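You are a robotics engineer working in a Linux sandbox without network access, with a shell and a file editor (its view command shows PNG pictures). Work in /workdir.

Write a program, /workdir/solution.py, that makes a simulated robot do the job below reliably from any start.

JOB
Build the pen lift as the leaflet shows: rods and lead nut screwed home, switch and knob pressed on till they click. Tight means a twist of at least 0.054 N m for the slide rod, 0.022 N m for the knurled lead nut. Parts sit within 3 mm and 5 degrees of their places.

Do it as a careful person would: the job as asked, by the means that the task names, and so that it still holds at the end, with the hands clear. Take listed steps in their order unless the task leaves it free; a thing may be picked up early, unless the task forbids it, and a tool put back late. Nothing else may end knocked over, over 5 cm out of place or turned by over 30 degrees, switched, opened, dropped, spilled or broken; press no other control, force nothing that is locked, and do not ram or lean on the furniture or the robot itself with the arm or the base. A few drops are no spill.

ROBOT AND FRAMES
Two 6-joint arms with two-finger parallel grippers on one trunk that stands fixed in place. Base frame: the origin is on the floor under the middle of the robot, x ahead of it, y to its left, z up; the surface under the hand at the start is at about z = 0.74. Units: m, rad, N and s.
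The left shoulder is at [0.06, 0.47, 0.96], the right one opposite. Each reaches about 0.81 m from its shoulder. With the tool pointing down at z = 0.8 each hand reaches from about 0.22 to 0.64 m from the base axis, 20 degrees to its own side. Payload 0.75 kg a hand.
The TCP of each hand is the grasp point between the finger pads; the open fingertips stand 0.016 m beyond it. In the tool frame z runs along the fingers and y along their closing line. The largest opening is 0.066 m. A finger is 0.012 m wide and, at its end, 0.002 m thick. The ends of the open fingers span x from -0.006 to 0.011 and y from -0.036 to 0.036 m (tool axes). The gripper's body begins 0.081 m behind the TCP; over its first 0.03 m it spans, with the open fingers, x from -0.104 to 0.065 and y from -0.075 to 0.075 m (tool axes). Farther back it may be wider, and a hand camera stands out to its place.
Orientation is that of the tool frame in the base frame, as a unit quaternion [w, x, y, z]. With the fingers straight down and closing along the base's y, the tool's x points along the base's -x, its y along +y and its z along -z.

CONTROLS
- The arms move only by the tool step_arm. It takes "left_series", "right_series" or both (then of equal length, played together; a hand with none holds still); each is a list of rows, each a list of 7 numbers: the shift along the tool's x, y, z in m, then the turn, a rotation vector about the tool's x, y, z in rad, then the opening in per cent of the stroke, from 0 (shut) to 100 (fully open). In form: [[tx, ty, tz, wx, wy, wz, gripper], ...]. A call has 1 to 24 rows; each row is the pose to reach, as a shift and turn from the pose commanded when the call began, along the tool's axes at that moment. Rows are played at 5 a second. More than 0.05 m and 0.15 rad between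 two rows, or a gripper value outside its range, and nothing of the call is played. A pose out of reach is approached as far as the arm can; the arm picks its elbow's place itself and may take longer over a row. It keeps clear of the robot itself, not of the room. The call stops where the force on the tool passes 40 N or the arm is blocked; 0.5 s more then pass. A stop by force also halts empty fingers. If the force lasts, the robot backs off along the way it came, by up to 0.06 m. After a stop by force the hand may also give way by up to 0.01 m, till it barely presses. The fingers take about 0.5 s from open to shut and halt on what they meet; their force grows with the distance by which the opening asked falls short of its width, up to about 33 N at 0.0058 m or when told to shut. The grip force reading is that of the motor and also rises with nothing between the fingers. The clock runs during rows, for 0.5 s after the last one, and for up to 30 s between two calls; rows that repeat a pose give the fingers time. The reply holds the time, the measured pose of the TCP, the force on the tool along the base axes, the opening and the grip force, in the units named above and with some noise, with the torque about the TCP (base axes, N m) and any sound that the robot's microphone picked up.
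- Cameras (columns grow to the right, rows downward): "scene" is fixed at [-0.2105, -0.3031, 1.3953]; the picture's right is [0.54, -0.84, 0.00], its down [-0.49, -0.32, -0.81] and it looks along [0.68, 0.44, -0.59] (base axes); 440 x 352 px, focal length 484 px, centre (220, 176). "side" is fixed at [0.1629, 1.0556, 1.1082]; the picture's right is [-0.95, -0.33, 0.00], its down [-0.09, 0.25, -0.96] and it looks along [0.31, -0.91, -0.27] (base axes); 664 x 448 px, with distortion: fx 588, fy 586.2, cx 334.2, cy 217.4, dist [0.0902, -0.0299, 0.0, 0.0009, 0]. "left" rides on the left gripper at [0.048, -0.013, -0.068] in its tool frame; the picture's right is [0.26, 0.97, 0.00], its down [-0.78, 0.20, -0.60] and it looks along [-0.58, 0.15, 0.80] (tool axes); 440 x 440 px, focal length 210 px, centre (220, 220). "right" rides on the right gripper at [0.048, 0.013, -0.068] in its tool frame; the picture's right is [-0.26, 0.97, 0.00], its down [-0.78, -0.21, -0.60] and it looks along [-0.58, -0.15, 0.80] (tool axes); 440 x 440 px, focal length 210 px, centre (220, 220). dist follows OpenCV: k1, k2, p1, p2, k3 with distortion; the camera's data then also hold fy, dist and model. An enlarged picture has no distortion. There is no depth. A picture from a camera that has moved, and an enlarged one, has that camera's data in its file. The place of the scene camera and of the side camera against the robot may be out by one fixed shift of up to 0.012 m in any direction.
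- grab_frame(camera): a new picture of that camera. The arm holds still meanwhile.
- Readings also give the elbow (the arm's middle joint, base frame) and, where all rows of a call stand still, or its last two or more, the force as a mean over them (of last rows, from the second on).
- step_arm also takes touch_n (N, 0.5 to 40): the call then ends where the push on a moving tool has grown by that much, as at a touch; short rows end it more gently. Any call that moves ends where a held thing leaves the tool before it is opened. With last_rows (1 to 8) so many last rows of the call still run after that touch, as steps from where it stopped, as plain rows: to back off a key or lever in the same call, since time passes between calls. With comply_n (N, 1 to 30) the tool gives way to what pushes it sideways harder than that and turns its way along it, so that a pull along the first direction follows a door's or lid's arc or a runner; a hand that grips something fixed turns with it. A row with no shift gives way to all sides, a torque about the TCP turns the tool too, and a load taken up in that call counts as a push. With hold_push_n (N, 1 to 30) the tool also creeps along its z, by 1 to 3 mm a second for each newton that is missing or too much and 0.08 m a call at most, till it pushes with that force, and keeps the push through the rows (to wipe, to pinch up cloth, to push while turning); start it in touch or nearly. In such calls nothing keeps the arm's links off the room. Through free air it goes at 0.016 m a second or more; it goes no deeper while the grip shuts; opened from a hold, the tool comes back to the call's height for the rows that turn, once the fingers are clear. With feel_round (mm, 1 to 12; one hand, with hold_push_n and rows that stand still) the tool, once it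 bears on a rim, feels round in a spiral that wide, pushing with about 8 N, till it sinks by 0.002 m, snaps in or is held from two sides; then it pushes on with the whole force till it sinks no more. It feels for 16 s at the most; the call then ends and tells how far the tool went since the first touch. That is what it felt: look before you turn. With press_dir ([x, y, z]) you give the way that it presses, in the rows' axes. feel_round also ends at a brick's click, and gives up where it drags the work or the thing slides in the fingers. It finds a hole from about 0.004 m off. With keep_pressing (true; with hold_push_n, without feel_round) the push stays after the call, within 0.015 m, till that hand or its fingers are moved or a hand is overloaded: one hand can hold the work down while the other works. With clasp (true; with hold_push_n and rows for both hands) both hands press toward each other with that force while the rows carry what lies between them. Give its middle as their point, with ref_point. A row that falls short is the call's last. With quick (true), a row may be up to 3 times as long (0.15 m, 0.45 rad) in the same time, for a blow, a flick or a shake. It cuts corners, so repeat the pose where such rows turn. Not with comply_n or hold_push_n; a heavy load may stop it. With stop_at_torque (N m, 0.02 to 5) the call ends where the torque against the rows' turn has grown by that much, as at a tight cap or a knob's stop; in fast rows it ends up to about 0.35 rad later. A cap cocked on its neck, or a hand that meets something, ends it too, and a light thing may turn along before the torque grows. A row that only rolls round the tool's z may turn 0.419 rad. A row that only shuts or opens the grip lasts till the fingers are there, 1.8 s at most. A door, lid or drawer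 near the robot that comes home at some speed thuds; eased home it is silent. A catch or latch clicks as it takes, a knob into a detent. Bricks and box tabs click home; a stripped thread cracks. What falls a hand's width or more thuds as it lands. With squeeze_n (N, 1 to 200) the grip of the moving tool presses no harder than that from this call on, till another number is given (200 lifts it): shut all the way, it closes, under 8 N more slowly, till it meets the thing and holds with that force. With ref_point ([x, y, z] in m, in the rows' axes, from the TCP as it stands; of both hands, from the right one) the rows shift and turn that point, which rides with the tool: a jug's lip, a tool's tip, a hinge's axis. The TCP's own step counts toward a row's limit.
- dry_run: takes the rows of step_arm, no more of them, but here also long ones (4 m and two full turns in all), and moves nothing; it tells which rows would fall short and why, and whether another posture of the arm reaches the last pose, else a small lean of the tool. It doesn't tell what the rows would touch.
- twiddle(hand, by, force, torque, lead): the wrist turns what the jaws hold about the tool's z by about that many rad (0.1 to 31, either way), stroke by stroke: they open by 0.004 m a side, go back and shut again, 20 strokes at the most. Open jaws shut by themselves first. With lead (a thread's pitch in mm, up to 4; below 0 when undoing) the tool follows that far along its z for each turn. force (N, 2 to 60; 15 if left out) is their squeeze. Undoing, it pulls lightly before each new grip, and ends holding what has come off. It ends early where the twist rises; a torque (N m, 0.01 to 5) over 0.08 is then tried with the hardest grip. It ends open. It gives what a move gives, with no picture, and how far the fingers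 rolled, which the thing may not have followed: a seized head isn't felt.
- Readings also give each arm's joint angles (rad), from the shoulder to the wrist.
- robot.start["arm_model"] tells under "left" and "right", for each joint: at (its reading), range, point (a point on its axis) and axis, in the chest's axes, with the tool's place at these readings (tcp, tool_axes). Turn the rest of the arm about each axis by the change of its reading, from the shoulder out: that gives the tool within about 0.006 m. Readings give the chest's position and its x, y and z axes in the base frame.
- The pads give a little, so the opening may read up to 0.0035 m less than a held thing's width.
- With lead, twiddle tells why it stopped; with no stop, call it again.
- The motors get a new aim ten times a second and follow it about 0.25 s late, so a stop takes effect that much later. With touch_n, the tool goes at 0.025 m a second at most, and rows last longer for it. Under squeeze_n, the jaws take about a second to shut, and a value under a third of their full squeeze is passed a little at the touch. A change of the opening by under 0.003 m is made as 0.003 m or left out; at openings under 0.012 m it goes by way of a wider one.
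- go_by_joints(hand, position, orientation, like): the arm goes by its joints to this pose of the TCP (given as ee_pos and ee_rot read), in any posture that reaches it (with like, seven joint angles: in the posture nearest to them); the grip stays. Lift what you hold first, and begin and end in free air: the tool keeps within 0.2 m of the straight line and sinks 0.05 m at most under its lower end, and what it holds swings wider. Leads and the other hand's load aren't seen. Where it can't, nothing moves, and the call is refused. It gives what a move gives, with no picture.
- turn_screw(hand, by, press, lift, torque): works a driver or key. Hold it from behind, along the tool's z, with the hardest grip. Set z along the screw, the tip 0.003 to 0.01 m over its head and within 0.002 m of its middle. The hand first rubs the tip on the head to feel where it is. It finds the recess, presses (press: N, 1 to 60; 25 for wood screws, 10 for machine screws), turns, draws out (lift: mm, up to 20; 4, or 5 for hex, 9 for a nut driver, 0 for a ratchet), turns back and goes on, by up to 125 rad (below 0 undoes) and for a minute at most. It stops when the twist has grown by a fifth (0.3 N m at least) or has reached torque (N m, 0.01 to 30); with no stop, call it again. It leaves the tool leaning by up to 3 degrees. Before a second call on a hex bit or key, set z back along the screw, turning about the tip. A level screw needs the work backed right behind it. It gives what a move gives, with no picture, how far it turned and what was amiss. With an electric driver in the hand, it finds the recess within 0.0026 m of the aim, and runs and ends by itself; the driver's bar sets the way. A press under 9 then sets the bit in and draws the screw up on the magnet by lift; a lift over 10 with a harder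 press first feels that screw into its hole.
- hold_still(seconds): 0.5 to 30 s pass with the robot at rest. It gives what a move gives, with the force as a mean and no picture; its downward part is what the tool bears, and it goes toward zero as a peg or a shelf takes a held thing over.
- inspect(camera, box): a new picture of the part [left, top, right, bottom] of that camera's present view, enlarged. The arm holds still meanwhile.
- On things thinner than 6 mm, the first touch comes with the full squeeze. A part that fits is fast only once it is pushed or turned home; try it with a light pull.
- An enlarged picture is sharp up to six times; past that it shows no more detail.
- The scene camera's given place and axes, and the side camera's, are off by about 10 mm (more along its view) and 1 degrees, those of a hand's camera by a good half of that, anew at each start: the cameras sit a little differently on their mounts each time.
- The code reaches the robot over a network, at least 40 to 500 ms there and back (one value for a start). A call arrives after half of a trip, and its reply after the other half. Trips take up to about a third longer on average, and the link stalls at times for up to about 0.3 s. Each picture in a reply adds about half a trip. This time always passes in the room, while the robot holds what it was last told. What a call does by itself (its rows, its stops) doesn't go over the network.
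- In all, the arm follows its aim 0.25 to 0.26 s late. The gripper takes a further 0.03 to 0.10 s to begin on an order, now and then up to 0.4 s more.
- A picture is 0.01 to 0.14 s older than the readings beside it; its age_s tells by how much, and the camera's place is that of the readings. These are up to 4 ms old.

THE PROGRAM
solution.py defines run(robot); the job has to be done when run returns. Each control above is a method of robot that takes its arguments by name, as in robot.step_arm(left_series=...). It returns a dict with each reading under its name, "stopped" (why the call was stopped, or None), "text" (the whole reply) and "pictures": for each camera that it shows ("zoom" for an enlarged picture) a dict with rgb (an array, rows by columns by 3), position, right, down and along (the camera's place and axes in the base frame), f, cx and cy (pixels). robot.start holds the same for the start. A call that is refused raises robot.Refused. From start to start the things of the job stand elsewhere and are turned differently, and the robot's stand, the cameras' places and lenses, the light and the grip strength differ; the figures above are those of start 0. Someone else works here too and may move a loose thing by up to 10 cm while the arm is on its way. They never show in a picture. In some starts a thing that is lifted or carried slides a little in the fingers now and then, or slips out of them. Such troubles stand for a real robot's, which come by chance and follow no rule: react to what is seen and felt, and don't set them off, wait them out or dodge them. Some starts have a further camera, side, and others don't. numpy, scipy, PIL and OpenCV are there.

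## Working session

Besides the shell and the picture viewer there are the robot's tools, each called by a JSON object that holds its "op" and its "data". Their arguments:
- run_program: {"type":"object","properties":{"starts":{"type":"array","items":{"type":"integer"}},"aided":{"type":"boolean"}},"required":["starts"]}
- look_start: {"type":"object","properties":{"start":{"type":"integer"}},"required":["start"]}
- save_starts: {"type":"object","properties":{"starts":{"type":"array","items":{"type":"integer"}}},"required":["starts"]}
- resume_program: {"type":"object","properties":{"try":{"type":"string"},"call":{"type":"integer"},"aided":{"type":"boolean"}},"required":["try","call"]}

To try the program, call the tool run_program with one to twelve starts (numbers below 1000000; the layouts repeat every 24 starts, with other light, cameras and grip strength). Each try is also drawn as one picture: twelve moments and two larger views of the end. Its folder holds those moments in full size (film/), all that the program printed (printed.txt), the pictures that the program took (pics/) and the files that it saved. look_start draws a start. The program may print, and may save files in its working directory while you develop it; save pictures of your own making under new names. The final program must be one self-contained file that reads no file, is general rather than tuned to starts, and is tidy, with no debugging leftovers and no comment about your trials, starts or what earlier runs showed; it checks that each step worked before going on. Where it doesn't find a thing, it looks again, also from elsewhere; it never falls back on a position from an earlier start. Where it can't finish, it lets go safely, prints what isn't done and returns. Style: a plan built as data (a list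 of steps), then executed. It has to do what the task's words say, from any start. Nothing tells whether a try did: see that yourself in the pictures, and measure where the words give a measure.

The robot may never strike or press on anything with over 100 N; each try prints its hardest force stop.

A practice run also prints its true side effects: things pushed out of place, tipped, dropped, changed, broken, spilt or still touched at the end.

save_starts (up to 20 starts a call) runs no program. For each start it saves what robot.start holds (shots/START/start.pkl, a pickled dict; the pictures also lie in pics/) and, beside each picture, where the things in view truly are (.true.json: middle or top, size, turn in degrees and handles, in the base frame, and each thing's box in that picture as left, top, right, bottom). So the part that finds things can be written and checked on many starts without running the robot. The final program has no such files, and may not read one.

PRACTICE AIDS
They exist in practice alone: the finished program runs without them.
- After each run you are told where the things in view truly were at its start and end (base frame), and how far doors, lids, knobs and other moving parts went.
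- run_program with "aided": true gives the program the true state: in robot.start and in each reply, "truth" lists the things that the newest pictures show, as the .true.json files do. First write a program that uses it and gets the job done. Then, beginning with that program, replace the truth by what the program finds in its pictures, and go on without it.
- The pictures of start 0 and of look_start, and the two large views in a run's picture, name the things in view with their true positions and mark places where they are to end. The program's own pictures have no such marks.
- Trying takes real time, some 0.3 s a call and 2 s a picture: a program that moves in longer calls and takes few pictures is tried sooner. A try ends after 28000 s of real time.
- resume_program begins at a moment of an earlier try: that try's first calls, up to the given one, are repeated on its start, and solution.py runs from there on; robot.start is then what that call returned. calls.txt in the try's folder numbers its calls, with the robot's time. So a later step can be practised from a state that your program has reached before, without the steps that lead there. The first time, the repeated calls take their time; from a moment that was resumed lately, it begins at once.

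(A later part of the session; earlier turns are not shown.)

```bash
cd /workdir && cat src/j_find.py src/k_look.py
```

```text
# ---------------------------------------------------------------- finding the parts

# Ranges of log(red / green), log(blue / green) and log(green), each taken relative to the mat's.
COLOURS = {
    "mat": [(-0.07, 0.07), (-0.07, 0.07), (-0.9, 0.6)],
    "grey": [(0.14, 0.33), (-0.03, 0.24), (-0.8, 2.0)],
    "dark": [(0.06, 0.45), (-0.12, 0.35), (-5.0, -0.55)],
    "orange": [(0.64, 3.0), (-3.0, -0.22), (-3.0, 1.0)],
    "brass": [(0.2, 0.55), (-3.0, -0.47), (-3.0, 1.0)],
    "red": [(0.42, 3.0), (-0.08, 0.5), (-3.0, 1.0)],
    "blue": [(-3.0, 0.2), (0.42, 3.0), (-3.0, 1.0)],
    "green": [(-3.0, -0.17), (-3.0, -0.13), (-3.0, 1.0)],
}


def hues(rgb):
    r, g, b = np.moveaxis(np.log(rgb + np.float32(3)), -1, 0)
    return np.stack([r - g, b - g, g], -1)


def mat_hue(views):
    """The commonest greenish colour in these views."""
    found = hues(np.vstack([view.smooth[view.free][::37] for view in views]))
    return np.median(found[(found[:, 0] < -0.08) & (found[:, 1] < 0.1)], axis=0)


def tint(view):
    """Notes the mat's colour in a view, and for each pixel which of the colours it has (one bit each)."""
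    tints = hues(view.smooth) - view.arm.mat
    mat = tints[view.free & (np.abs(tints[..., :2]).max(2) < 0.06)]
    brighter = np.float32([0, 0, np.percentile(mat[:, 2], 60) if len(mat) > 4000 else 0])
    view.mat = view.arm.mat + brighter
    view.colours = np.packbits([share_of(tints - brighter, name) > 0.5 for name in COLOURS], 0, "little")[0]
    return view


def patches(view, colour):
    return (view.colours >> list(COLOURS).index(colour) & 1).astype(np.float32)


def share_of(tints, *colours):
    """How well each pixel matches one of the colours, from 0 to 1."""
    channels = cv2.split(tints)
    outside = [np.max([np.maximum(low - c, c - high) for c, (low, high) in zip(channels, COLOURS[name])], 0)
               for name in colours]
    return np.clip(1 - np.min(outside, 0) / 0.06, 0, 1)


def find_leaflet(views, level, middle):
    """The leaflet's pose: it leans back from its foot, behind the gap between the boards."""
    along = np.linspace(-0.2, 0.2, 21)
    sheet = [[x, y, 0] for x in along for y in (0.006, 0.015)] + [[x, y, 0] for x in (-0.203, 0.203) for y in along[11:]]
    around = [[x, y, 0] for x in along for y in (-0.008, -0.02)] + [[x, y, 0] for x in (-0.222, 0.222) for y in along[11:]]
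    poses = [frame([x, middle + y, level], turn(EZ * (yaw - np.pi / 2)) @ turn(EX * np.pi / 3))
             for x in np.arange(0.48, 0.8, 0.01) for y in np.arange(-0.15, 0.15, 0.02)
             for yaw in np.arange(-0.24, 0.25, 0.04)]
    paper = votes(views, [patches(view, "grey") for view in views],
                  np.array([apply(pose, sheet + around) for pose in poses]))
    pose = poses[np.argmax(paper[:, :len(sheet)].mean(1) - paper[:, len(sheet):].mean(1))]
    return Fit(views, leaflet_shape(), pose, spread(10, 0.3, 2, 0.5), reach=12 * MM, pivot=np.zeros(3)).pose


def unexplained(view, bench, colours):
    """The share of these colours in a view, but for the known things that have them."""
    total = 0
    for colour in colours:
        share = patches(view, colour)
        (holders, board), _, (sheet, leaflet) = bench.fixtures
        known = [(sheet.points, leaflet)] + [(skin, board) for skin in holders.skins[1:4] if colour in ("grey", "dark")]
        known += [(skin, t.pose) for t in bench.things if t.hold is None and colour in (*t.kind.colours, t.kind.seal)
                  for skin in t.kind.shape.skins[t.kind is BASE and colour == "dark":]]
        for skin, pose in known:
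            points = apply(pose, skin)
            uv = view.project(points[view.depth(points) > 0.02])
            if len(uv):
                hull = cv2.convexHull(uv.round().astype(np.int32))
                cv2.polylines(cv2.fillConvexPoly(share, hull, 0), [hull], True, 0, int(view.f / 100))
        total = np.maximum(total, share)
    return cv2.morphologyEx(np.uint8(255 * total), cv2.MORPH_OPEN, np.ones((3, 3)))


def blobs(views, bench, kind):
    """Places where the views agree on a patch of a part's colours and size, the clearest first."""
    images = [unexplained(view, bench, kind.colours + [kind.seal] * bool(kind.seal)) for view in views]
    grid, best = table_grid(bench.CELL, bench.level), 0
    width = int(np.median(np.ptp(kind.shape.bounds, axis=0)) / bench.CELL)
    blur = 0.55 * kind.span / bench.CELL
    for z in np.array([9, 16, 23, 31, 40]) * MM:
        share = (votes(views, images, grid + EZ * z) / 255) ** 2
        share = cv2.morphologyEx(share, cv2.MORPH_TOPHAT, np.ones((width + 3,) * 2))
        best = np.maximum(best, cv2.GaussianBlur(share, (0, 0), blur) - cv2.GaussianBlur(share, (0, 0), 3 * blur))
    globals()["BEST"] = best  #D
    ground = bench.bare | (bench.gaps(balls_at(frame(EZ * 0.012), grid.reshape(-1, 3)), table=False)
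                           < 0.012).reshape(bench.bare.shape)
    ground = cv2.morphologyEx(ground.astype(np.uint8), cv2.MORPH_CLOSE, np.ones((width + 8 | 1,) * 2)) > 0
    ground &= ndimage.binary_erosion(np.outer(bench.bare.mean(1) > 0.2, bench.bare.mean(0) > 0.1), iterations=4)
    for thing in bench.loose():
        ground &= np.linalg.norm((grid - thing.middle)[..., :2], axis=2) > 0.011
    peaks = (best == ndimage.maximum_filter(best, 5)) & (best > 0.02) & ground
    return list(grid[peaks][np.argsort(-best[peaks])][:12 if kind.radius < 0.03 else 4])


def attitudes(kind, upright):
    """The ways in which a part may be turned where it rests."""
    count = 36 if kind.radius > 0.05 else 24 if kind.folds else 12
    headings = [turn(EZ * 2 * np.pi * i / count) for i in range(count)]
    if upright:
        return headings[:count // kind.folds] if kind.folds else [np.eye(3)]
    tips = [EX * np.pi / 2] + [EY * np.pi / 2] * (kind is SWITCH) + [EX * np.pi] * (kind.height < 0.05 and not kind.flips)
    tips += [EX * 0.4, EX * 0.8] * (kind.radius < 0.03)
    return [R @ turn(tip) for tip in tips for R in headings]


def best_views(views, centre, radius, screens, most):
    """The views that show a place sharply, wholly and from different sides."""
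    ring = centre + radius * np.array([heading(a) for a in range(6)] + [0 * EZ] * 3)
    merits, sides = [], unit(np.array([view.pose[:3, 3] for view in views]) - centre)
    for view, side in zip(views, sides):
        shown = view.shows(view.project(ring))
        for shape, at in screens if shown.any() else ():
            shown &= ~shape.hides(apply(inv(at), view.pose[:3, 3]), apply(inv(at), ring + 0.012 * side))
        merits.append(shown.mean() ** 3 * min(view.f * MM / max(view.depth(centre), 0.05), 3) * side[2] ** 2)
    merits, chosen = np.array(merits), []
    while len(chosen) < most and merits.max() > 0.05 + 0.15 * (len(chosen) > 1) * (chosen and chosen[0][0] or 0):
        i = merits.argmax()
        chosen.append((merits[i], views[i]))
        merits *= np.minimum(np.linalg.norm(sides - sides[i], axis=1) / 0.5, 1)
    return [view for _, view in chosen]


class Sighting:
    """The pose near a place in which a kind of part best explains the colours and edges of several views."""
    PAD = 22

    def __init__(self, views, bench, kind, place):
        self.kind, self.level, self.place = kind, bench.level, place
        self.cell = max(0.8 * MM, kind.radius / 50)
        self.score, self.pose = -1.0, None
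        self.centre = place + EZ * (kind.middle[2] + 8 * MM)
        self.screens = [(shape, pose) for shape, pose in bench.solids() if norm(pose[:2, 3] - place[:2]) < 0.2]
        self.views = best_views(views, self.centre, 0.7 * kind.span, self.screens, 4)
        self.levels = bench.levels_near(place, 0.02 if kind.name in HOLDERS else kind.radius)

    @lru_cache(maxsize=1)
    def maps(self):
        """The shifts to try, their prior scores, and for each view its edges, colours and the cell of each shift."""
        kind, pad, maps = self.kind, self.PAD, []
        heights = np.arange(self.levels[0] - 2 * MM, self.level + 24 * MM, MM)
        across = np.arange(-13, 14) * self.cell
        shifts = np.stack(np.meshgrid(across, across, heights - self.level - 8 * MM), -1).reshape(-1, 3)
        afloat = np.abs(shifts[:, 2:] + self.level + 8 * MM - self.levels).min(1)
        for view in self.views:
            cut = view.towards(self.centre, self.cell, int(1.2 * kind.radius / self.cell) + pad)
            colours = [np.pad(np.where(cut.free, share_of(hues(cut.smooth) - view.mat, *paint), np.float32(0.3)), pad)
                       for paint in [kind.colours] + [[kind.seal]] * bool(kind.seal)]
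            cells = np.clip(np.round(shifts @ cut.pose[:3, :2] / self.cell) + pad, 0, 2 * pad).astype(int)
            maps.append((cut, EdgeMap(cut, 1, pad - 1), colours, cells @ [1, 2 * pad + 1]))
        return shifts, -0.06 * np.clip(afloat / (2 * MM) - 0.75, 0, 1), maps

    def colour_scores(self, cut, colours, pose):
        """How well the colour covers the faces that look up, and ends at the outline."""
        shape, back = self.kind.shape, inv(pose)
        eye, rays = apply(back, cut.pose[:3, 3]), cut.ray(np.indices(cut.size // 2).T * 2 + 0.5) @ pose[:3, :3]
        reach = shape.first_hit(eye, eye + rays.reshape(-1, 3)).reshape(rays.shape[:2])
        covered = np.isfinite(reach)
        hits = eye + rays[covered] * reach[covered, None]
        up = shape.distance(hits + pose[2, :3] * MM) > 0.5 * MM
        paint = np.full(covered.shape, -1)
        paint[covered] = np.where(up, bool(self.kind.seal) & (np.hypot(*hits.T[:2]) < 8 * MM), -1)
        filled = ndimage.binary_fill_holes(covered).astype(np.float32)
        around = cv2.dilate(filled, np.ones((5, 5))) - filled
        total = 0
        for index, colour in enumerate(colours):
            kernel = np.float32((paint == index) / max(up.sum(), 1) - 0.6 * around / max(around.sum(), 1))
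            kernel = cv2.resize(kernel / 4, tuple(cut.size.tolist()), interpolation=cv2.INTER_NEAREST)
            total = total + cv2.matchTemplate(colour, kernel, cv2.TM_CCORR)
        return total

    def consider(self, R):
        kind = self.kind
        pose = frame(self.place - R @ kind.middle * [1, 1, 0] + EZ * (8 * MM - (kind.shape.skin @ R[2]).min()), R)
        shifts, prior, maps = self.maps()
        total = prior + 0.03 * (R[2, 2] > 0.999)
        for cut, edges, colour, cells in maps:
            scores = edges.scores(*visible_edges(cut, kind.shape, pose)[2:], 90) + 0.4 * self.colour_scores(cut, colour, pose)
            total += (scores + cv2.dilate(scores, np.ones((3, 3)))).ravel()[cells] / 2 / max(len(maps), 2)
        if total.max() > self.score:
            self.score, self.pose = float(total.max()), shifted(pose, shifts[total.argmax()])

    def search(self, upright):
        for R in attitudes(self.kind, upright):
            self.consider(R)
        return self

    def climb(self):
        for step in (4, 4, 2, 1):
            for axis in np.eye(3)[:3 if self.kind.folds else 2]:
                R = self.pose[:3, :3]
                for sign in (1, -1):
                    self.consider(R @ turn(axis * sign * step * self.cell / self.kind.radius))
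        return self

    def refined(self, bench):
        """The fitted pose; set flat and down on the mat or board, unless the part leans on something."""
        kind = self.kind
        for holder in bench.holders(kind):
            if norm((holder - self.place)[:2]) < MM:
                return frame(holder)
        pose, evidence = joint_fit(self.views, kind.shape, self.climb().pose, self.screens)
        if not kind.flips and kind.height < 0.02:
            over = nudged(pose, np.r_[0, 0, 0, pose[:3, 1] * np.pi], apply(pose, kind.middle))
            over, rival = joint_fit(self.views, kind.shape, over, self.screens)
            self.flip = round(evidence), round(rival), round(pose[2, 2], 1)  #D
            pose = over if rival * (1 + 0.15 * over[2, 2]) > evidence else pose
        up, middle = pose[2, :3], apply(pose, kind.middle)
        face = up * (np.abs(up) == np.abs(up).max()) if kind.folds or abs(up[2]) > 0.7 else up * [1, 1, 0]
        propped = bench.gaps(np.r_[middle, 0][None], far=0.1, table=False)[0] < kind.radius
        self.raw = np.degrees(angle_between(up, face))  #D
        if not propped or angle_between(up, face) < (0.33 if kind.radius < 0.03 else 0.04):
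            pose = nudged(pose, np.r_[0, 0, 0, turn_vector(swing(pose[:3, :3] @ face, EZ))], middle)
        skin = apply(pose, kind.shape.skin)
        afloat = min((skin[:, 2].min() - level for level in self.levels), key=abs)
        over_board = skin[bench.off_boards(skin) < -4 * MM, 2].min(initial=np.inf) - self.level - BOARD_TOP
        return plainest(kind, shifted(pose, -EZ * min(afloat * (afloat < 2.8 * MM), over_board)))


def label_shares(views, pose):
    """For each side of the motor, how sure it is that the label is there (up to 1) or not (down to -1)."""
    shares = []
    for side in range(4):
        face = pose @ frame(R=turn(EZ * side * np.pi / 2))
        middle = apply(face, np.array([[x, -21, z] for x in (-7, 0, 7) for z in (16, 19, 22)]) * MM)
        edge = apply(face, np.array([[x, -21, z] for x in (-15, 15) for z in (16, 19, 22)]) * MM)
        total, weight = 0.0, 0.3
        for view in views:
            pixels = -face[:3, 1] @ unit(view.pose[:3, 3] - middle[4]) * view.f * MM / max(view.depth(middle[4]), 0.05)
            if pixels > 0.25 and view.shows(view.project(edge)).all():
                inner, outer = (np.median(view.sample(view.project(points))[:, 1]) + 3 for points in (middle, edge))
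                total += pixels ** 2 * np.clip(np.log(inner / outer) / 0.25 - 1, -1, 1)
                weight += pixels ** 2
                globals().setdefault("LAB", []).append((side, pixels, np.log(inner) - view.mat[2], np.log(inner / outer)))  #D
        shares.append(total / weight)
    return np.array(shares)


def turn_to_label(motor, views):
    """Turns the motor's pose so that the label is on its front; True if it was."""
    shares = label_shares(views, motor.pose)
    log("label", shares * 10)  #D
    motor.pose = motor.pose @ frame(R=turn(EZ * np.pi / 2 * shares.argmax()))
    return shares.argmax() == 0


SEARCH_ORDER = [[BASE], [MOTOR], [CARRIAGE], [BRIDGE], [PEN, ROD],
                [SLEEVE, BUSH, NUT, SWITCH, BUMPER, BEARING, KNOB, WEIGHT]]


def find_parts(views, bench, order=SEARCH_ORDER):
    """Adds the missing parts that the views show to the bench; returns the doubtful ones."""
    def is_open(kind, pose):
        middle = apply(pose, kind.middle)
        return bench.lacks(kind) and all(t.distance(middle) > MM for t in bench.things if t.hold is None)

    def sightings_of(kind, upright):
        in_holder = upright and kind.name in HOLDERS
        places = [p - EZ * BOARD_TOP for p in bench.filled_holders(kind)] if in_holder else blobs(views, bench, kind)
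        found = [s.search(upright or kind.name not in HOLDERS)
                 for s in (Sighting(views, bench, kind, place) for place in places) if s.views]
        likely = found[:3] + sorted(found[3:], key=lambda s: -s.score)[:3]
        return found if upright else [s.search(upright=False).climb() for s in likely]

    doubtful = []
    for kinds in order:
        for upright, enough in ((True, 0.9), (False, 0.76)):
            sightings = [s for kind in kinds if bench.lacks(kind) for s in sightings_of(kind, upright)]
            sightings.sort(key=lambda s: -s.score)
            for sighting in sightings:
                kind = sighting.kind
                if sighting.score > enough - 0.35 * (upright and kind.name in HOLDERS) and is_open(kind, sighting.pose):
                    if upright and kind.radius < 0.03:
                        sighting.search(upright=False)
                    bench.things.append(Thing(kind, sighting.refined(bench)))
                    bench.things[-1].score = sighting.score, len(sighting.views), getattr(sighting, "raw", 0), getattr(sighting, "flip", "")  #D
        for kind in kinds:
            doubtful += [Thing(kind, frame(place)) for place in bench.filled_holders(kind) if is_open(kind, frame(place))]
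            doubtful += [Thing(kind, s.pose) for s in sightings if s.kind is kind and s.score > 0.45 and is_open(kind, s.pose)][:2]
    return doubtful


# ---------------------------------------------------------------- looking over the table

# For each hand: the point of the table it points at, its turn about itself and its lean to the side.
VANTAGES = {
    "right": [(0.33, -0.32, 0, 0), (0.55, -0.32, 1.0, 0), (0.66, -0.24, -0.3, 0), (0.57, -0.1, -1.0, 0),
              (0.35, -0.1, -2.2, 0.3), (0.42, -0.12, -0.7, -0.3), (0.45, 0.08, 0.8, 0), (0.42, -0.1, 2.3, 0.2)],
    "left": [(0.35, 0.1, 0, 0), (0.56, 0.1, 1.0, 0), (0.57, 0.3, -1.0, 0), (0.35, 0.3, -2.2, 0.3),
             (0.35, 0.5, -1.2, -0.3), (0.58, 0.48, 0, 0), (0.68, 0.52, -0.8, 0), (0.55, 0.66, 1.2, 0),
             (0.42, 0.42, 2.4, 0.3), (0.45, 0.2, 2.2, -0.3)],
}


def vantage(arm, x, y, roll, side):
    """A tool pose high over the table that points at a spot, leaning outward as far as the reach demands."""
    spot = np.array([x, y, TABLE])
    out = np.arctan2(*(spot - arm.kin.shoulder)[1::-1])
    for lean in np.arange(0, 1.2, 0.05):
        R = turn(heading(out) * side - heading(out + np.pi / 2) * lean) @ tool_axes(out + np.pi + roll)
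        pose = frame(spot - R[:, 2] * max(0.25, 0.245 / -R[2, 2]), R)
        if arm.joints_for(pose, 0.96) is not None:
            break
    return pose


class Surveyor:
    """Moves the arms about and keeps the bench up to date with what their cameras see."""

    def __init__(self, robot):
        self.robot = robot
        self.left, self.right = self.arms = [Arm(robot, "left"), Arm(robot, "right")]
        self.bench = Bench()

    def park(self, arm):
        place = frame([0.3, 1.2 * arm.kin.shoulder[1], 1.03], tool_axes(np.pi))
        if norm(arm.pose[:3, 3] - place[:3, 3]) > 0.05:
            self.move(arm, place)

    def move(self, arm, goal):
        if not arm.aim_known:
            arm.restate_aim()
        arm.follow(self.bench.route(arm, goal, arm.load))

    def travel(self, arm, goal, opening=None):
        """Moves a hand with the other one out of the way; its fingers close up before it, and open after it."""
        self.park(self.right if arm is self.left else self.left)
        opening = arm.opening if opening is None else opening
        arm.opening = min(opening, arm.opening) if arm.pose[2, 3] > self.bench.level + 0.2 else arm.opening
        self.move(arm, goal)
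        if opening != arm.opening:
            arm.grip(opening)

    def overview(self, near=None):
        """Views of the whole table, or of the part of it round a point."""
        views = []
        for arm in (self.right, self.left):
            for x, y, roll, side in VANTAGES[arm.hand]:
                if near is None or norm(near[:2] - [x, y]) < 0.22:
                    self.travel(arm, vantage(arm, x, y, roll, side), STROKE)
                    size = arm.whole.size[0]
                    views += [arm.look(), arm.look_in((size / 2, size / 4), size / 2) if near is None else arm.look(near, 0.13)]
            if arm.mat is None:
                arm.mat = mat_hue([view for view in views if view.arm is arm])
        return [tint(view) for view in views]

    def close_ups(self, things):
        """Enlarged views of each of these things from several sides."""
        lenses, views = [], []
        for arm in (self.left, self.right):
            for spot in VANTAGES[arm.hand][::-1]:
                lenses.append(arm.lens(vantage(arm, *spot)))
                lenses[-1].arm, lenses[-1].things = arm, []
        for thing in things:
            most = 5 if thing.kind is MOTOR else 2 if thing.kind.span > 0.05 else 3
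            for lens in best_views(lenses, thing.middle, thing.kind.span + 5 * MM, self.bench.solids(thing), most):
                lens.things.append(thing)
        for lens in lenses:
            if lens.things:
                self.travel(lens.arm, lens.pose @ inv(lens.arm.mount), STROKE)
                views += [tint(lens.arm.look(thing.middle, thing.kind.span + 25 * MM)) for thing in lens.things]
        return views

    def search(self, views):
        """Finds the missing parts in these views, and makes sure of each one from close by."""
        bench, before, examined = self.bench, list(self.bench.things), []
        for last in (False, False, True):
            known = list(bench.things)
            new = find_parts(views, bench) + bench.things[len(known):]
            log("found", *["%s %.2f;" % (t.kind.name, getattr(t, "score", [0])[0]) for t in new])  #D
            new = [t for t in new if all(norm(t.middle - place) > 0.015 for place in examined)]
            if last or not new:
                break
            examined += [t.middle for t in new]
            views = views + self.close_ups(new)
            bench.things = [t for t in bench.things if t not in new]
        for motor in set(bench.loose(MOTOR)) - set(before):
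            turn_to_label(motor, views)

    def look_for(self, kind, near=None):
        for place in [near] * (near is not None) + [None]:
            if self.bench.lacks(kind):
                self.search(self.overview(place))

    def front_views(self, point):
        """Looks at a point of the pen lift from the front, from one side after another; yields each fit of the whole."""
        arm, bench = self.left, self.bench
        for side in (-0.3, 0.3, -0.9):
            azimuth = yaw_of(bench.base.pose) - np.pi / 2 + side
            R = tool_axes(azimuth, -0.4)
            pose = frame(apply(bench.base.pose, point) + 0.125 * heading(azimuth) + 0.15 * EZ - R @ arm.mount[:3, 3], R)
            poses = [shifted(pose, EZ * lift) for lift in (0, 0.025, 0.05, 0.08)]
            pose = next((p for p in poses if (bench.room(arm, [p], STROKE) or 0) > 0.012), None)
            if pose is not None:
                self.travel(arm, pose, 0.05)
                shape = bench.assembly()
                view = arm.look_at(apply(bench.base.pose, shape.skin), 10 * MM)
                guesses = [bench.base.pose @ frame(R=turn(EZ * yaw)) for yaw in (0, -0.04, 0.04, -0.09, 0.09)]
                fit = best_fit([view], shape, guesses, spread(5, 0.01, 2, 0.1), 15 * MM, bench.solids(*bench.fitted()), cell=MM)
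                show("front", view, shape, fit, bench.base.pose)  #D
                if fit.support > 0.35:
                    bench.move_base(upright(*fit.pose[:2, 3], bench.level, yaw_of(fit.pose)))
                    yield Fit([view], shape, fit.pose, spread(3, 0.5), reach=MM, screens=bench.solids(*bench.fitted()))

    def find_base(self):
        bench = self.bench
        if next(self.front_views(np.array([0, 0, 0.04])), None) is None:
            views, things = self.overview(bench.base.pose[:3, 3]), bench.things
            bench.things = bench.loose()
            found = find_parts(views, bench, [[BASE]]) + bench.loose(BASE)
            bench.things = things
            if not found:
                raise Trouble("the base is not to be seen")
            bench.move_base(upright(*found[0].pose[:2, 3], bench.level, yaw_of(found[0].pose)))

    def height_in_place(self, thing, seat, highest):
        """How far over its seat a part is seen, and the view that shows it; None if it isn't there."""
        kind, best = thing.kind, None
        for whole in self.front_views(apply(seat, kind.middle)):
            place, screens = whole.pose @ seat, [(self.bench.assembly(), whole.pose)]
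            for top in (15 * MM, highest + 6 * MM):
                skin = apply(place, kind.shape.skin)
                view = self.left.look_at(np.vstack([skin, skin + EZ * top]), 10 * MM)
                fits = [Fit([view], kind.shape, shifted(place, EZ * z), spread(0.4, 0.5, 2, 3), reach=1.2 * MM, screens=screens)
                        for z in np.arange(0, top, 3 * MM)]
                fit = max(fits, key=lambda f: f.support - min(4 * abs(f.pose[2, 3] - place[2, 3]), 0.06))
                show("placed " + kind.name, view, kind.shape, fit, place)  #D
                if fit.support > (best[0] if best else 0.33):
                    best = fit.support, (fit.pose - place)[2, 3], view.seen_from(thing.pose @ inv(fit.pose) @ view.pose)
                if fit.support > 0.45:
                    return best[1:]
        return best and best[1:]

    def survey(self):
        """Calibrates both arms on the boards and the base, and finds the leaflet and the parts."""
        bench, views = self.bench, self.overview()
        wholes, board = views[::2], board_shape()

        def recalibrate(sightings, marks, looseness=1.0):
            marks, disagreement = calibrate(self.arms, sightings, marks, looseness)
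            log("calibrated", len(sightings), disagreement, self.left.offsets * 1e3, self.right.offsets * 1e3)  #D
            for view in views:
                view.pose = view.arm.pose_at(view.q) @ view.arm.mount
            bench.level = marks[0][2, 3]
            bench.fixtures[:2] = zip((holder_board_shape(), peg_board_shape()), marks)
            return marks

        marks = find_boards(wholes, TABLE)
        marks = recalibrate(rough_sightings(wholes, board, marks), marks, 4)
        for error in (5, 3):
            marks = recalibrate(fine_sightings(views, [board, board], marks, error), marks)
        bench.fixtures.append((leaflet_shape(), find_leaflet(wholes, bench.level, (marks[0] + marks[1])[1, 3] / 2)))
        bench.bare = votes(wholes, [patches(view, "mat") for view in wholes],
                           table_grid(bench.CELL, bench.level)) > 0.6
        find_parts(views, bench, [[BASE]])
        if bench.lacks(BASE):
            raise Trouble("the base is not to be seen")
        bench.base = bench.things[0]
        bench.base.seat = np.eye(4)
        marks.append(bench.base.pose)
        bench.move_base(recalibrate(fine_sightings(views, [board, board, BASE.shape], marks, 3), marks)[2])
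        self.search(views)
```

```bash
cd /workdir && cat src/g_bench.py src/e_parts.py; cat exp/e15.py exp/e17.py
```

```text
# ---------------------------------------------------------------- what stands where, and free ways between it

class Thing:
    """A part: loose on the table, in a hand (`hold`, tool frame) or fitted (`seat`, the base's frame)."""

    def __init__(self, kind, pose):
        self.kind, self.pose = kind, pose
        self.hold = self.first_hold = self.seat = self.width = None
        self.moved = self.is_fast = False
        self.turns = self.attempts = self.troubles = 0

    @property
    def middle(self):
        return apply(self.pose, self.kind.middle)

    def distance(self, point):
        return self.kind.shape.distance(apply(inv(self.pose), point[None]))[0]

    def covers(self, other):
        above = apply(inv(self.pose), apply(other.pose, other.kind.shape.skin) + EZ * 6 * MM)
        is_higher = self.middle[2] + 0.1 * self.kind.radius > other.middle[2] + 0.1 * other.kind.radius
        return is_higher and self.kind.shape.distance(above).min() < -1.5 * MM


def balls_at(pose, balls):
    return np.c_[apply(pose, balls[:, :3]), balls[:, 3] if balls.shape[1] > 3 else np.zeros(len(balls))]


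def arm_balls(arm, q, width, thin=1):
    """Balls that cover the hand and the forearm."""
    T, points, _ = arm.kin.chain(q + arm.offsets)
    forearm = np.c_[np.linspace(points[2], points[3], 7), np.full(7, 0.05)]
    return np.vstack([balls_at(T, hand_cloud(round(width / MM))[::-thin]), forearm])


class Bench:
    CELL = 5 * MM
    TRUNK = trunk_shape(), np.eye(4)

    def __init__(self):
        self.level = TABLE
        self.bare = None
        self.fixtures, self.planned, self.emptied = [], [], []
        self.things = []
        self.base = None

    def move_base(self, pose):
        self.base.pose = pose
        for thing in self.fitted():
            thing.pose = pose @ thing.seat

    def fitted(self, kind=None):
        return [t for t in self.things if t.seat is not None and kind in (None, t.kind)]

    def loose(self, kind=None):
        return [t for t in self.things if t.seat is None and t.hold is None and kind in (None, t.kind)]

    def assembly(self, steps=None):
        """The shape of the base with the parts that are on it, or with those of these steps."""
        shape = Shape()
        for part in self.fitted() if steps is None else [self.base, *steps]:
            shape.join(part.kind.shape, part.seat[:3, 3])
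        return shape

    @contextmanager
    def as_planned(self):
        """Counts the finished pen lift among the obstacles for a while."""
        fixtures, self.fixtures = self.fixtures, self.fixtures[:3] + self.planned
        try:
            yield
        finally:
            self.fixtures = fixtures

    def lacks(self, kind):
        return sum(t.kind is kind for t in self.things) < max(1, sum(step.kind is kind for step in PLAN))

    def holders(self, kind):
        places = [[x * MM, y * MM, BOARD_TOP] for x, y in HOLDERS.get(kind.name, [])]
        return apply(self.fixtures[0][1], np.reshape(places, (-1, 3)))

    def filled_holders(self, kind):
        return [place for place in self.holders(kind) if all(norm(place - other) > 0.025 for other in self.emptied)]

    def solids(self, *skip):
        return self.fixtures + [(t.kind.shape, t.pose) for t in self.things if t.hold is None and t not in skip]

    def gaps(self, balls, *skip, far=0.03, table=True):
        """How far each ball is from the nearest obstacle, up to `far`."""
        gaps = np.minimum(balls[:, 2] - balls[:, 3] - self.level if table else np.full(len(balls), far), far)
        index = np.flatnonzero(balls[:, 2] < self.level + 0.35)
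        points, reach = balls[index, :3], balls[index, 3] + far
        for shape, pose in self.solids(*skip) + [self.TRUNK]:
            low, high = shape.bounds
            middle, half = apply(pose, (low + high) / 2), np.abs(pose[:3, :3]) @ (high - low) / 2
            near = np.flatnonzero(np.abs(points[:, 1] - middle[1]) < half[1] + reach)
            near = near[(np.abs(points[near] - middle) - half).max(1) < reach[near]]
            if len(near):
                distance = shape.distance(apply(inv(pose), points[near])) - reach[near] + far
                gaps[index[near]] = np.minimum(gaps[index[near]], distance)
        return gaps

    def off_boards(self, points):
        """How far points lie beyond the edges of the boards; below zero over one."""
        return np.min([np.abs(apply(inv(pose), points)[..., :2]).max(-1) for _, pose in self.fixtures[:2]], 0) - 0.11

    def levels_near(self, point, radius):
        """The heights at which a part may rest here: on the mat, a board, its pegs or the base plate."""
        off = self.off_boards(point)
        on_base = self.base is not None and self.base.distance(point) < radius
        return self.level + np.array([0, BOARD_TOP, 14 * MM])[[off > -radius, off < radius, off < 0 or on_base]]

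    def spots(self, *skip):
        """Level places on the mat and the boards, with the free radius round each."""
        grid, found = table_grid(self.CELL, self.level), []
        off = self.off_boards(grid)
        skins = np.vstack([apply(pose, shape.skin) for shape, pose in self.solids(*skip)])
        for free, height in ((self.bare & (off > 0), 0), (off < 0, BOARD_TOP)):
            cells = (skins[skins[:, 2] > self.level + height + 2 * MM] - grid[0, 0])[:, :2] / self.CELL
            free[tuple(np.clip(np.round(cells), 0, np.array(free.shape) - 1).astype(int).T)] = False
            radius = (ndimage.distance_transform_edt(free) - 0.5) * self.CELL
            found.append(np.dstack([grid + EZ * height, radius])[::2, ::2].reshape(-1, 4))
        found = np.vstack(found)
        return found[found[:, 3] > 0.015]

    def room(self, arm, poses, width, *skip):
        """The hand's least clearance over these tool poses; None if the arm can't reach one of them."""
        path = [arm.joints_for(pose) for pose in poses]
        if any(q is None for q in path) or np.ptp(path, axis=0).max() > 2:
            return None
        return self.gaps(np.vstack([arm_balls(arm, q, width) for q in path]), *skip, far=0.015).min()

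    def route(self, arm, goal, load=None):
        """Joint readings that lead to a tool pose, over whatever stands in the way."""
        ends = arm.q, arm.joints_for(goal)
        if ends[1] is None:
            raise Trouble(f"the {arm.hand} arm can't reach there")
        best = None
        for height in (0, 0.09, 0.14, 0.19, 0.24, 0.29, 0.34):
            vias = [raised(arm, pose, self.level + height) for pose in (arm.pose, goal)]
            corners = [ends[0], *[q for q in vias if q is not None], ends[1]]
            path = np.vstack([np.linspace(a, b, 2 + int(joint_way(b - a) / 0.015))
                              for a, b in zip(corners, corners[1:])])
            balls = [arm_balls(arm, q, arm.width, 3) for q in path]
            if load:
                balls = [np.vstack([b, balls_at(arm.pose_at(q) @ load.hold, load.kind.shape.skin)])
                         for b, q in zip(balls, path)]
            gaps = self.gaps(np.vstack(balls)).reshape(len(path), -1).min(1)
            way = np.r_[0, np.cumsum([joint_way(step) for step in np.diff(path, axis=0)])]
            wanted = np.minimum(0.022, np.minimum(gaps[0] + 0.08 * way, gaps[-1] + 0.08 * (way[-1] - way)) - 2 * MM)
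            lack = max((wanted - gaps).max(), 0)
            if best is None or lack < best[0] - MM:
                best = lack, gaps.min() - min(gaps[0], gaps[-1], 6 * MM), corners
            if lack < MM:
                break
        if best[1] < -3 * MM:
            raise Trouble(f"the {arm.hand} arm has no free way")
        return [q for via in best[2][1:-1] for q in (via, via)] + [ends[1]]


def joint_way(step):
    """About how far the hand's corners travel when the joints make this step."""
    return norm(step * [0.5, 0.45, 0.35, 0.15, 0.2, 0.08])


def raised(arm, pose, z):
    """Joint readings for a tool pose lifted to a height, and drawn in as far as that takes."""
    if z < pose[2, 3] + 0.01:
        return None
    inward = unit((arm.kin.shoulder - pose[:3, 3]) * [1, 1, 0])
    tries = (arm.joints_for(shifted(pose, EZ * (z - pose[2, 3]) + inward * d), 0.975) for d in np.arange(0, 0.2, 0.01))
    return next((q for q in tries if q is not None), None)


# ---------------------------------------------------------------- the things of the job (sizes in mm)

BOARD_TOP = 9 * MM
ROD_X, ROD_Y = 52.0, 10.0
SEAT_X, PEN_Y = 26.3, -42.0
HOLDERS = {"slide rod": [(70.5, 76), (5, 76)], "pen": [(72, 12)]}


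def board_shape():
    return Shape(6.0).block(-109.8, 109.8, -109.8, 109.8, 0, 9, corner=2)


def holder_board_shape():
    shape = board_shape()
    for at in HOLDERS["slide rod"]:
        shape.drum(11.35, 9, 44.4, at).ring(7, 44.4, at)
    for at in HOLDERS["pen"]:
        shape.drum(12, 9, 51.5, at).ring(7.6, 51.5, at)
    return shape.drum(4.5, 9, 17, (-75, 8)).drum(4.5, 9, 17, (-15, 8))


def peg_board_shape():
    shape = board_shape().solid(-75, -67, -82, -42, 9, 15.5).solid(-5, 3, -82, -42, 9, 15.5)
    for x, y, top in ((-78, 77, 16), (-20, 77, 16), (36, 77, 13), (-78, 20, 13), (-20, 20, 13), (36, 20, 14),
                      (76, -62, 13)):
        shape.drum(4.7, 9, top, (x, y), rims=())
    return shape


def leaflet_shape():
    return Shape(8.0).oblong(-210, 210, 0, 300, 0).solid(-212, 212, -2, 302, -60, 0)


def trunk_shape():
    return Shape(100.0).solid(-200, 195, -650, 650, 0, 842).drum(122, 0, 915, (60, 470)).drum(122, 0, 915, (60, -470))


def base_shape():
    shape = Shape(3.0).oblong(-84.7, 84.7, -54.7, 54.7, 13.8, 2).oblong(-85, 85, -55, 55, 0, 2)
    shape.solid(-84.8, 84.8, -54.8, 54.8, 0, 13.8)
    for x in (-ROD_X, ROD_X):
        shape.drum(10.6, 13.8, 30, (x, ROD_Y)).ring(4.7, 30, (x, ROD_Y))
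    shape.block(-25.6, 25.6, ROD_Y - 25.6, ROD_Y + 25.6, 13.8, 21.4, 1)
    return shape.oblong(-21.5, 21.5, ROD_Y - 21.5, ROD_Y + 21.5, 21.4, 1)


def motor_shape():
    shape = Shape().oblong(-21, 21, -21, 21, 0, 4).oblong(-21, 21, -21, 21, 38, 4)
    shape.solid(-21, 21, -17, 17, 0, 38).solid(-17, 17, -21, 21, 0, 38)
    for x, y in ((1, 1), (1, -1), (-1, 1), (-1, -1)):
        shape.line([21 * x, 17 * y, 38], [17 * x, 21 * y, 38]).ring(1.6, 38, (15.6 * x, 15.6 * y), 8)
        shape.line([21 * x, 17 * y, 0], [21 * x, 17 * y, 38]).line([17 * x, 21 * y, 0], [17 * x, 21 * y, 38])
    return shape.drum(11, 38, 40, rims=(1,)).drum(4, 40, 104, rims=(1,)).drum(3, 104, 153.3, rims=(1,)).ring(2.2, 154)


def rod_shape():
    shape = Shape().drum(3, 0, 8, rims=(0,)).drum(4.97, 8, 112)
    return shape.drum(3.4, 112, 121.3, rims=(1,)).ring(1.9, 123)


def pen_shape():
    shape = Shape().drum(1, 0, 12, rims=()).drum(5.5, 12, 62, rims=(0,))
    return shape.drum(7.9, 62, 68).drum(5.5, 68, 106.6, rims=(1,)).ring(4.1, 108)


def carriage_shape():
    shape = Shape(2.5).block(-70, 70, -15, 15, 0, 16, 2).solid(-11.9, 11.9, -55.9, -14, 0, 16.2)
    for z in (0, 16.2):
        shape.line([-10, -55.9, z], [10, -55.9, z])
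        for x in (-11.9, 11.9):
            shape.line([x, -54, z], [x, -16, z])
    shape.ring(9.85, 16, (-ROD_X, 0)).ring(9.85, 16, (ROD_X, 0)).ring(4.7, 16).ring(5.8, 16.2, (0, PEN_Y))
    shape.solid(SEAT_X - 7.5, SEAT_X + 7.5, -12.2, 12.2, 16, 19.1)
    return shape.oblong(SEAT_X - 7.7, SEAT_X + 7.7, -12.4, 12.4, 19.3)


def bridge_shape():
    shape = Shape(2.5).block(-65, 65, -13.9, 13.9, 0, 12, 2).ring(9.9, 12, least=60).ring(4, 0)
    for z in (0, 12):
        shape.ring(3.8, z, (-ROD_X, 0)).ring(3.8, z, (ROD_X, 0))
    return shape


def switch_shape():
    shape = Shape(1.2).block(-6, 6, -9.9, 9.9, 0, 14.9, 0.5).drum(2.2, 14.9, 18.4)
    for x, y in ((1, 1), (1, -1), (-1, 1), (-1, -1)):
        shape.line([6 * x, 9.9 * y, 0], [6 * x, 9.9 * y, 14.9])
    return shape


def tube(r, height, bore, *rings, rims=(0, 1)):
    """A tube with further rings, each given by its radius and its distance from either end."""
    shape = Shape(1.2, bore).drum(r, 0, height, rims=rims)
    for ring, z in rings:
        shape.ring(ring, z).ring(ring, height - z)
    return shape


def nut_shape():
    shape = Shape(1.2, 4.1).drum(10.9, 0, 11).drum(6.5, 11, 16, rims=(0,))
    return shape.ring(6.25, 16).ring(4.5, 16).ring(4.5, 0)


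def knob_shape():
    shape = Shape(1.2).drum(13.75, 0, 12).drum(13, 12, 14.8, rims=(1,))
    return shape.drum(11.8, 14.8, 16, rims=(1,)).ring(3.6, 0)


class Kind:
    """A kind of part. It looks the same `folds` times a turn (0: round), and also upside down if it `flips`.

    Its `colours` are those of the faces that look up; a bearing's ends have a `seal` of another colour.
    Each pinch is the point between the fingertips, the heading of the closing line and the width there.
    """

    def __init__(self, name, shape, colours, pinches, folds=0, flips=False, weight=0.2, middle=None, seal=None):
        self.name, self.shape, self.folds, self.flips, self.weight = name, shape, folds, flips, weight
        self.colours, self.seal = colours.split(), seal
        self.pinches = [(np.array(point) * MM, heading(a), width * MM) for point, a, width in pinches]
        self.middle = shape.bounds.mean(0) if middle is None else np.array(middle) * MM
        self.radius = norm(np.ptp(shape.bounds, axis=0)) / 2
        self.span = np.abs(shape.bounds - self.middle).min(0).max()
        self.height = float(shape.bounds[1, 2])


def all_round(width, *heights):
    return [((0, 0, z), a, width) for z in heights for a in np.arange(12) * np.pi / 12]


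BASE = Kind("base", base_shape(), "grey dark", [((0, ROD_Y, 16), a, 51.2) for a in (0, np.pi / 2)], folds=1,
            weight=2.0)
MOTOR = Kind("motor", motor_shape(), "grey dark", all_round(8, 82) + [((0, 0, 22), a, 42) for a in (0, np.pi / 2)],
             folds=1, weight=2.0, middle=(0, 0, 19))
ROD = Kind("slide rod", rod_shape(), "grey dark", all_round(10, 94))
SLEEVE = Kind("stop sleeve", tube(9, 34, 5.3, (5.9, 0)), "grey", all_round(18, 20), flips=True)
CARRIAGE = Kind("carriage", carriage_shape(), "orange", [((x, 0, 6), np.pi / 2, 30) for x in (-22, 22)], folds=1,
                middle=(0, -7, 8))
BUSH = Kind("linear bearing", tube(9.5, 29, 0, (9.2, 0), (7.95, 0), (9.5, 3.8), rims=()), "grey",
            all_round(19, 18), flips=True, seal="dark")
NUT = Kind("lead nut", nut_shape(), "brass", all_round(21.8, 6))
SWITCH = Kind("switch", switch_shape(), "blue red", [((0, 0, 7), np.pi / 2, 19.8), ((0, 0, 7), 0, 12)], folds=2)
BUMPER = Kind("bumper", tube(11, 10, 5.3, (6.5, 0), (5.3, 1.2)), "dark", all_round(22, 4), flips=True)
BRIDGE = Kind("bridge", bridge_shape(), "orange", [((x, 0, 4), np.pi / 2, 27.8) for x in (0, -15, 15, -35, 35)],
              folds=2)
BEARING = Kind("red bearing", tube(9.5, 8, 3.2, (8.03, 0), (5.32, 0), (3.85, 0)), "grey", all_round(19, 3),
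               flips=True, seal="red")
KNOB = Kind("knob", knob_shape(), "dark", all_round(27.5, 5))
PEN = Kind("pen", pen_shape(), "green", all_round(11, 90))
WEIGHT = Kind("weight", tube(12.5, 15, 5.8, (6.5, 0)), "orange", all_round(25, 5), flips=True)
_run=run
def run(robot):
    try: _run(Rec(robot))
    except Exception: fail(); print('CRASH',traceback.format_exc()[-300:])
    log('END cpu %d mem %d'%(time.process_time(),resource.getrusage(0).ru_maxrss/1e3))
DROPS={121:{'pen':.5},127:{'knob':1,'pen':.35},105:{'slide rod':.5},109:{'bridge':.6,'red bearing':1,'pen':1},111:{'weight':1},112:{'slide rod':.9,'stop sleeve':1},113:{'bumper':1,'knob':.7},119:{'motor':.5,'switch':.7,'lead nut':.7}}
_move=Surveyor.move
def move(self,arm,goal):
    D=DROPS.get(int(os.getcwd().split('start')[-1]),{})
    import inspect
    if arm.load and arm.load.kind.name in D and inspect.stack()[2].function=='line_up':
        s=D.pop(arm.load.kind.name); P=np.array([arm.q,*self.bench.route(arm,goal,arm.load)])
        w=np.r_[0,np.cumsum([joint_way(d) for d in np.diff(P,axis=0)])]; k=int(np.searchsorted(w,s*w[-1]*.999))
        arm.follow([*P[1:k],np.array([np.interp(s*w[-1]*.999,w,c) for c in P.T])])
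        arm.grip(arm.width+.015); arm.grip(0); log('DROPPED',arm.load.kind.name,(arm.pose@arm.load.hold)[:3,3]/MM)
        raise Trouble('test drop')
    _move(self,arm,goal)
Surveyor.move=move
_print=print
def print(*a):
    if not str(a[0]).startswith('Step') or 'Step 13' in a[0]: _print(str(a[0])[:110])
_run=run
def run(robot):
    try: _run(Rec(robot))
    except Exception: fail(); print('CRASH',traceback.format_exc()[-300:])
    log('END cpu %d mem %d'%(time.process_time(),resource.getrusage(0).ru_maxrss/1e3))
```

```bash
cd /workdir && ls runs | grep 033; grep -n -E "DROPPED|Trying|== pick|put down|entered|wiggled|mouth|over entry|held|found" runs/033_start105/log.txt | sed -n '1,200p' | cut -c1-170 | awk 'NR>8' | head -110
```

```text
033_start105
033_start109
033_start111
033_start112
033_start113
033_start119
033_start121
033_start127
22:157 285s entered 7.40 [ 0.9  1.7 -5.2]
27:164 296s == pick slide rod left cost 0.01 lean 0.00 tilt 0.00
30:172 312s held slide rod sup 0.74 n 164 [-0.7  0.  -0.9] [-0.5 -0.6  0. ]
32:175 321s DROPPED slide rod [453.3 211.  973.4]
34:204 372s found slide rod 0.96;
35:208 383s found slide rod 0.98;
36:208 383s == pick slide rod left cost 0.01 lean 0.00 tilt 0.00
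39:216 400s held slide rod sup 0.68 n 164 [-1.2  0.1 -0.9] [-0.1 -0.6  0. ]
40:219 411s held slide rod sup 0.70 n 163 [-0. -0.  0.] [ 0. -0.  0.]
41:220 411s mouth slide rod sup 0.63 n 52 [0.3 0.6 0. ] [ 0. -0. -0.]
42:223 416s over entry [ 0.1 -0.2  0.5]
43:224 418s entered 6.50 [ 0.2 -0.7  1.5]
67:310 593s found slide rod 0.99;
68:314 601s found slide rod 1.00;
70:331 639s found slide rod 0.99;
71:335 648s found slide rod 1.00;
73:353 686s found slide rod 0.98;
74:357 695s found slide rod 0.99;
76:375 732s found slide rod 0.99;
77:379 740s found slide rod 1.00;
79:395 777s found slide rod 0.99;
80:399 785s found slide rod 0.99;
81:399 785s == pick slide rod left cost 3.14 lean 100.00 tilt 90.00
86:411 808s held slide rod sup 0.64 n 62 [-0.1 -0.1  0.5] [-0.3 -1.4 -0.4]
87:411 808s put down 9.23 [527.4 389.9 745.7]
88:414 845s held slide rod sup 0.35 n 63 [ 0.5  0.1 -0. ] [ 0.3 -1.6  0.5]
89:415 845s held slide rod sup 0.38 n 63 [0.1 0.1 0.3] [ 0.3 -1.3  0.5]
90:418 854s == pick slide rod left cost 0.01 lean 90.00 tilt 90.00
93:428 872s held slide rod sup 0.55 n 87 [ 0.1  0.  -1.8] [ 0.  -1.2 -0.3]
94:428 872s put down 9.27 [380.  439.4 745.8]
95:430 876s held slide rod sup 0.47 n 89 [-0. -0. -0.] [-0.  0.  0.]
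96:433 886s == pick slide rod left cost 1.82 lean 53.00 tilt 90.00
99:445 906s held slide rod sup 0.65 n 133 [ 0.2 -0.1  0.7] [ 0.3 -0.2 -0.1]
100:445 906s put down 3.13 [483.2 307.2 749.9]
101:448 914s held slide rod sup 0.77 n 126 [ 0.2  0.  -0.2] [-0.   0.9  0. ]
102:449 914s mouth slide rod sup 0.46 n 32 [-0.3  1.8  0. ] [0. 0. 0.]
103:453 922s over entry [ 0.3 -0.3  0.9]
104:454 924s entered 35.40 [-0.6  0.2 -4.4]
105:455 926s entered 25.40 [0.2 0.3 3.4]
106:456 931s wiggled [ 0.1 -0.6  3.3]
107:457 937s wiggled [-0.5 -1.1  3.2]
109:459 939s put down 3.13 [483.2 307.2 749.9]
110:461 942s held slide rod sup 0.74 n 127 [-0.3  0.  -0.2] [-0.5 -0.1  0.2]
111:462 942s mouth slide rod sup 0.33 n 43 [-0.3  1.4 -0. ] [ 0.  0. -0.]
112:463 942s mouth slide rod sup 0.38 n 42 [-0.3  1.3  0. ] [ 0.  0. -0.]
113:465 947s over entry [0.4 0.3 0.4]
114:466 950s entered 35.40 [-0.6  1.1 -4.8]
115:467 952s entered 25.40 [0.2 1.  3.7]
116:468 957s wiggled [-0.7 -0.2  3.4]
117:469 962s wiggled [-0.2 -0.3 -1. ]
119:471 965s put down 3.13 [483.2 307.2 749.9]
120:473 968s held slide rod sup 0.76 n 124 [-0.3  0.   0. ] [ 0.4  1.1 -0.1]
121:474 968s mouth slide rod sup 0.45 n 34 [-0.   1.8  0. ] [0. 0. 0.]
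122:475 971s over entry [-0.2  0.2  0.5]
123:476 974s entered 35.40 [-1.1  0.3 -4.5]
124:477 976s entered 25.40 [ 1.  -0.9  3.4]
125:478 981s wiggled [ 0.2 -0.5  3.4]
126:479 986s wiggled [-0.  -0.7 -0.9]
128:481 989s put down 3.13 [483.2 307.2 749.9]
129:483 992s held slide rod sup 0.75 n 121 [-0.2  0.1 -0.1] [-0.1  1.4  0.1]
130:484 992s mouth slide rod sup 0.43 n 34 [-0.1  1.9  0. ] [ 0.  0. -0.]
131:485 995s over entry [ 0.  -0.1 -0.6]
132:486 998s entered 35.40 [ 0.5 -0.6 -3.6]
133:488 1002s entered 25.40 [1.6 0.1 3.5]
134:489 1007s wiggled [ 0.1 -0.4  3.3]
135:490 1012s wiggled [-0.4 -1.8  3.2]
137:492 1015s put down 3.14 [483.2 307.2 749.9]
138:494 1017s held slide rod sup 0.74 n 119 [-0.3  0.1 -0. ] [-0.2  0.6  0.1]
139:495 1017s mouth slide rod sup 0.42 n 35 [0.  2.3 0. ] [0. 0. 0.]
140:498 1023s over entry [-0.6 -0.3  0.3]
141:499 1026s entered 35.40 [0.7 2.2 1.4]
142:500 1031s wiggled [-1.3  0.2 -3.9]
143:502 1035s entered 25.40 [0.4 1.5 3.5]
144:503 1040s wiggled [ 0.1 -0.8  3.4]
145:504 1045s wiggled [ 0.4 -1.   3. ]
147:506 1048s put down 3.14 [483.2 307.2 749.9]
148:508 1051s held slide rod sup 0.74 n 110 [-0.  0. -0.] [-0.  0.  0.]
149:509 1051s mouth slide rod sup 0.40 n 36 [-0.   2.7  0. ] [ 0.  0. -0.]
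150:511 1055s over entry [-0.5 -0.1 -0.1]
151:512 1058s entered 35.40 [-0.4 -0.4 -4.2]
152:513 1060s entered 25.40 [-0.3 -2.3 -4.7]
153:516 1066s == pick slide rod left cost 0.01 lean 0.00 tilt 0.00
156:525 1082s held slide rod sup 0.69 n 164 [-1.5  0.  -0.5] [ 0.5 -0.4  0. ]
157:527 1088s held slide rod sup 0.70 n 162 [-0. -0.  0.] [-0. -0.  0.]
158:528 1088s mouth slide rod sup 0.65 n 52 [ 0.  -0.5  0. ] [ 0. -0. -0.]
159:534 1097s over entry [ 0.7 -0.7  0.7]
160:535 1099s entered 6.50 [ 0.7 -0.2  1.3]
```

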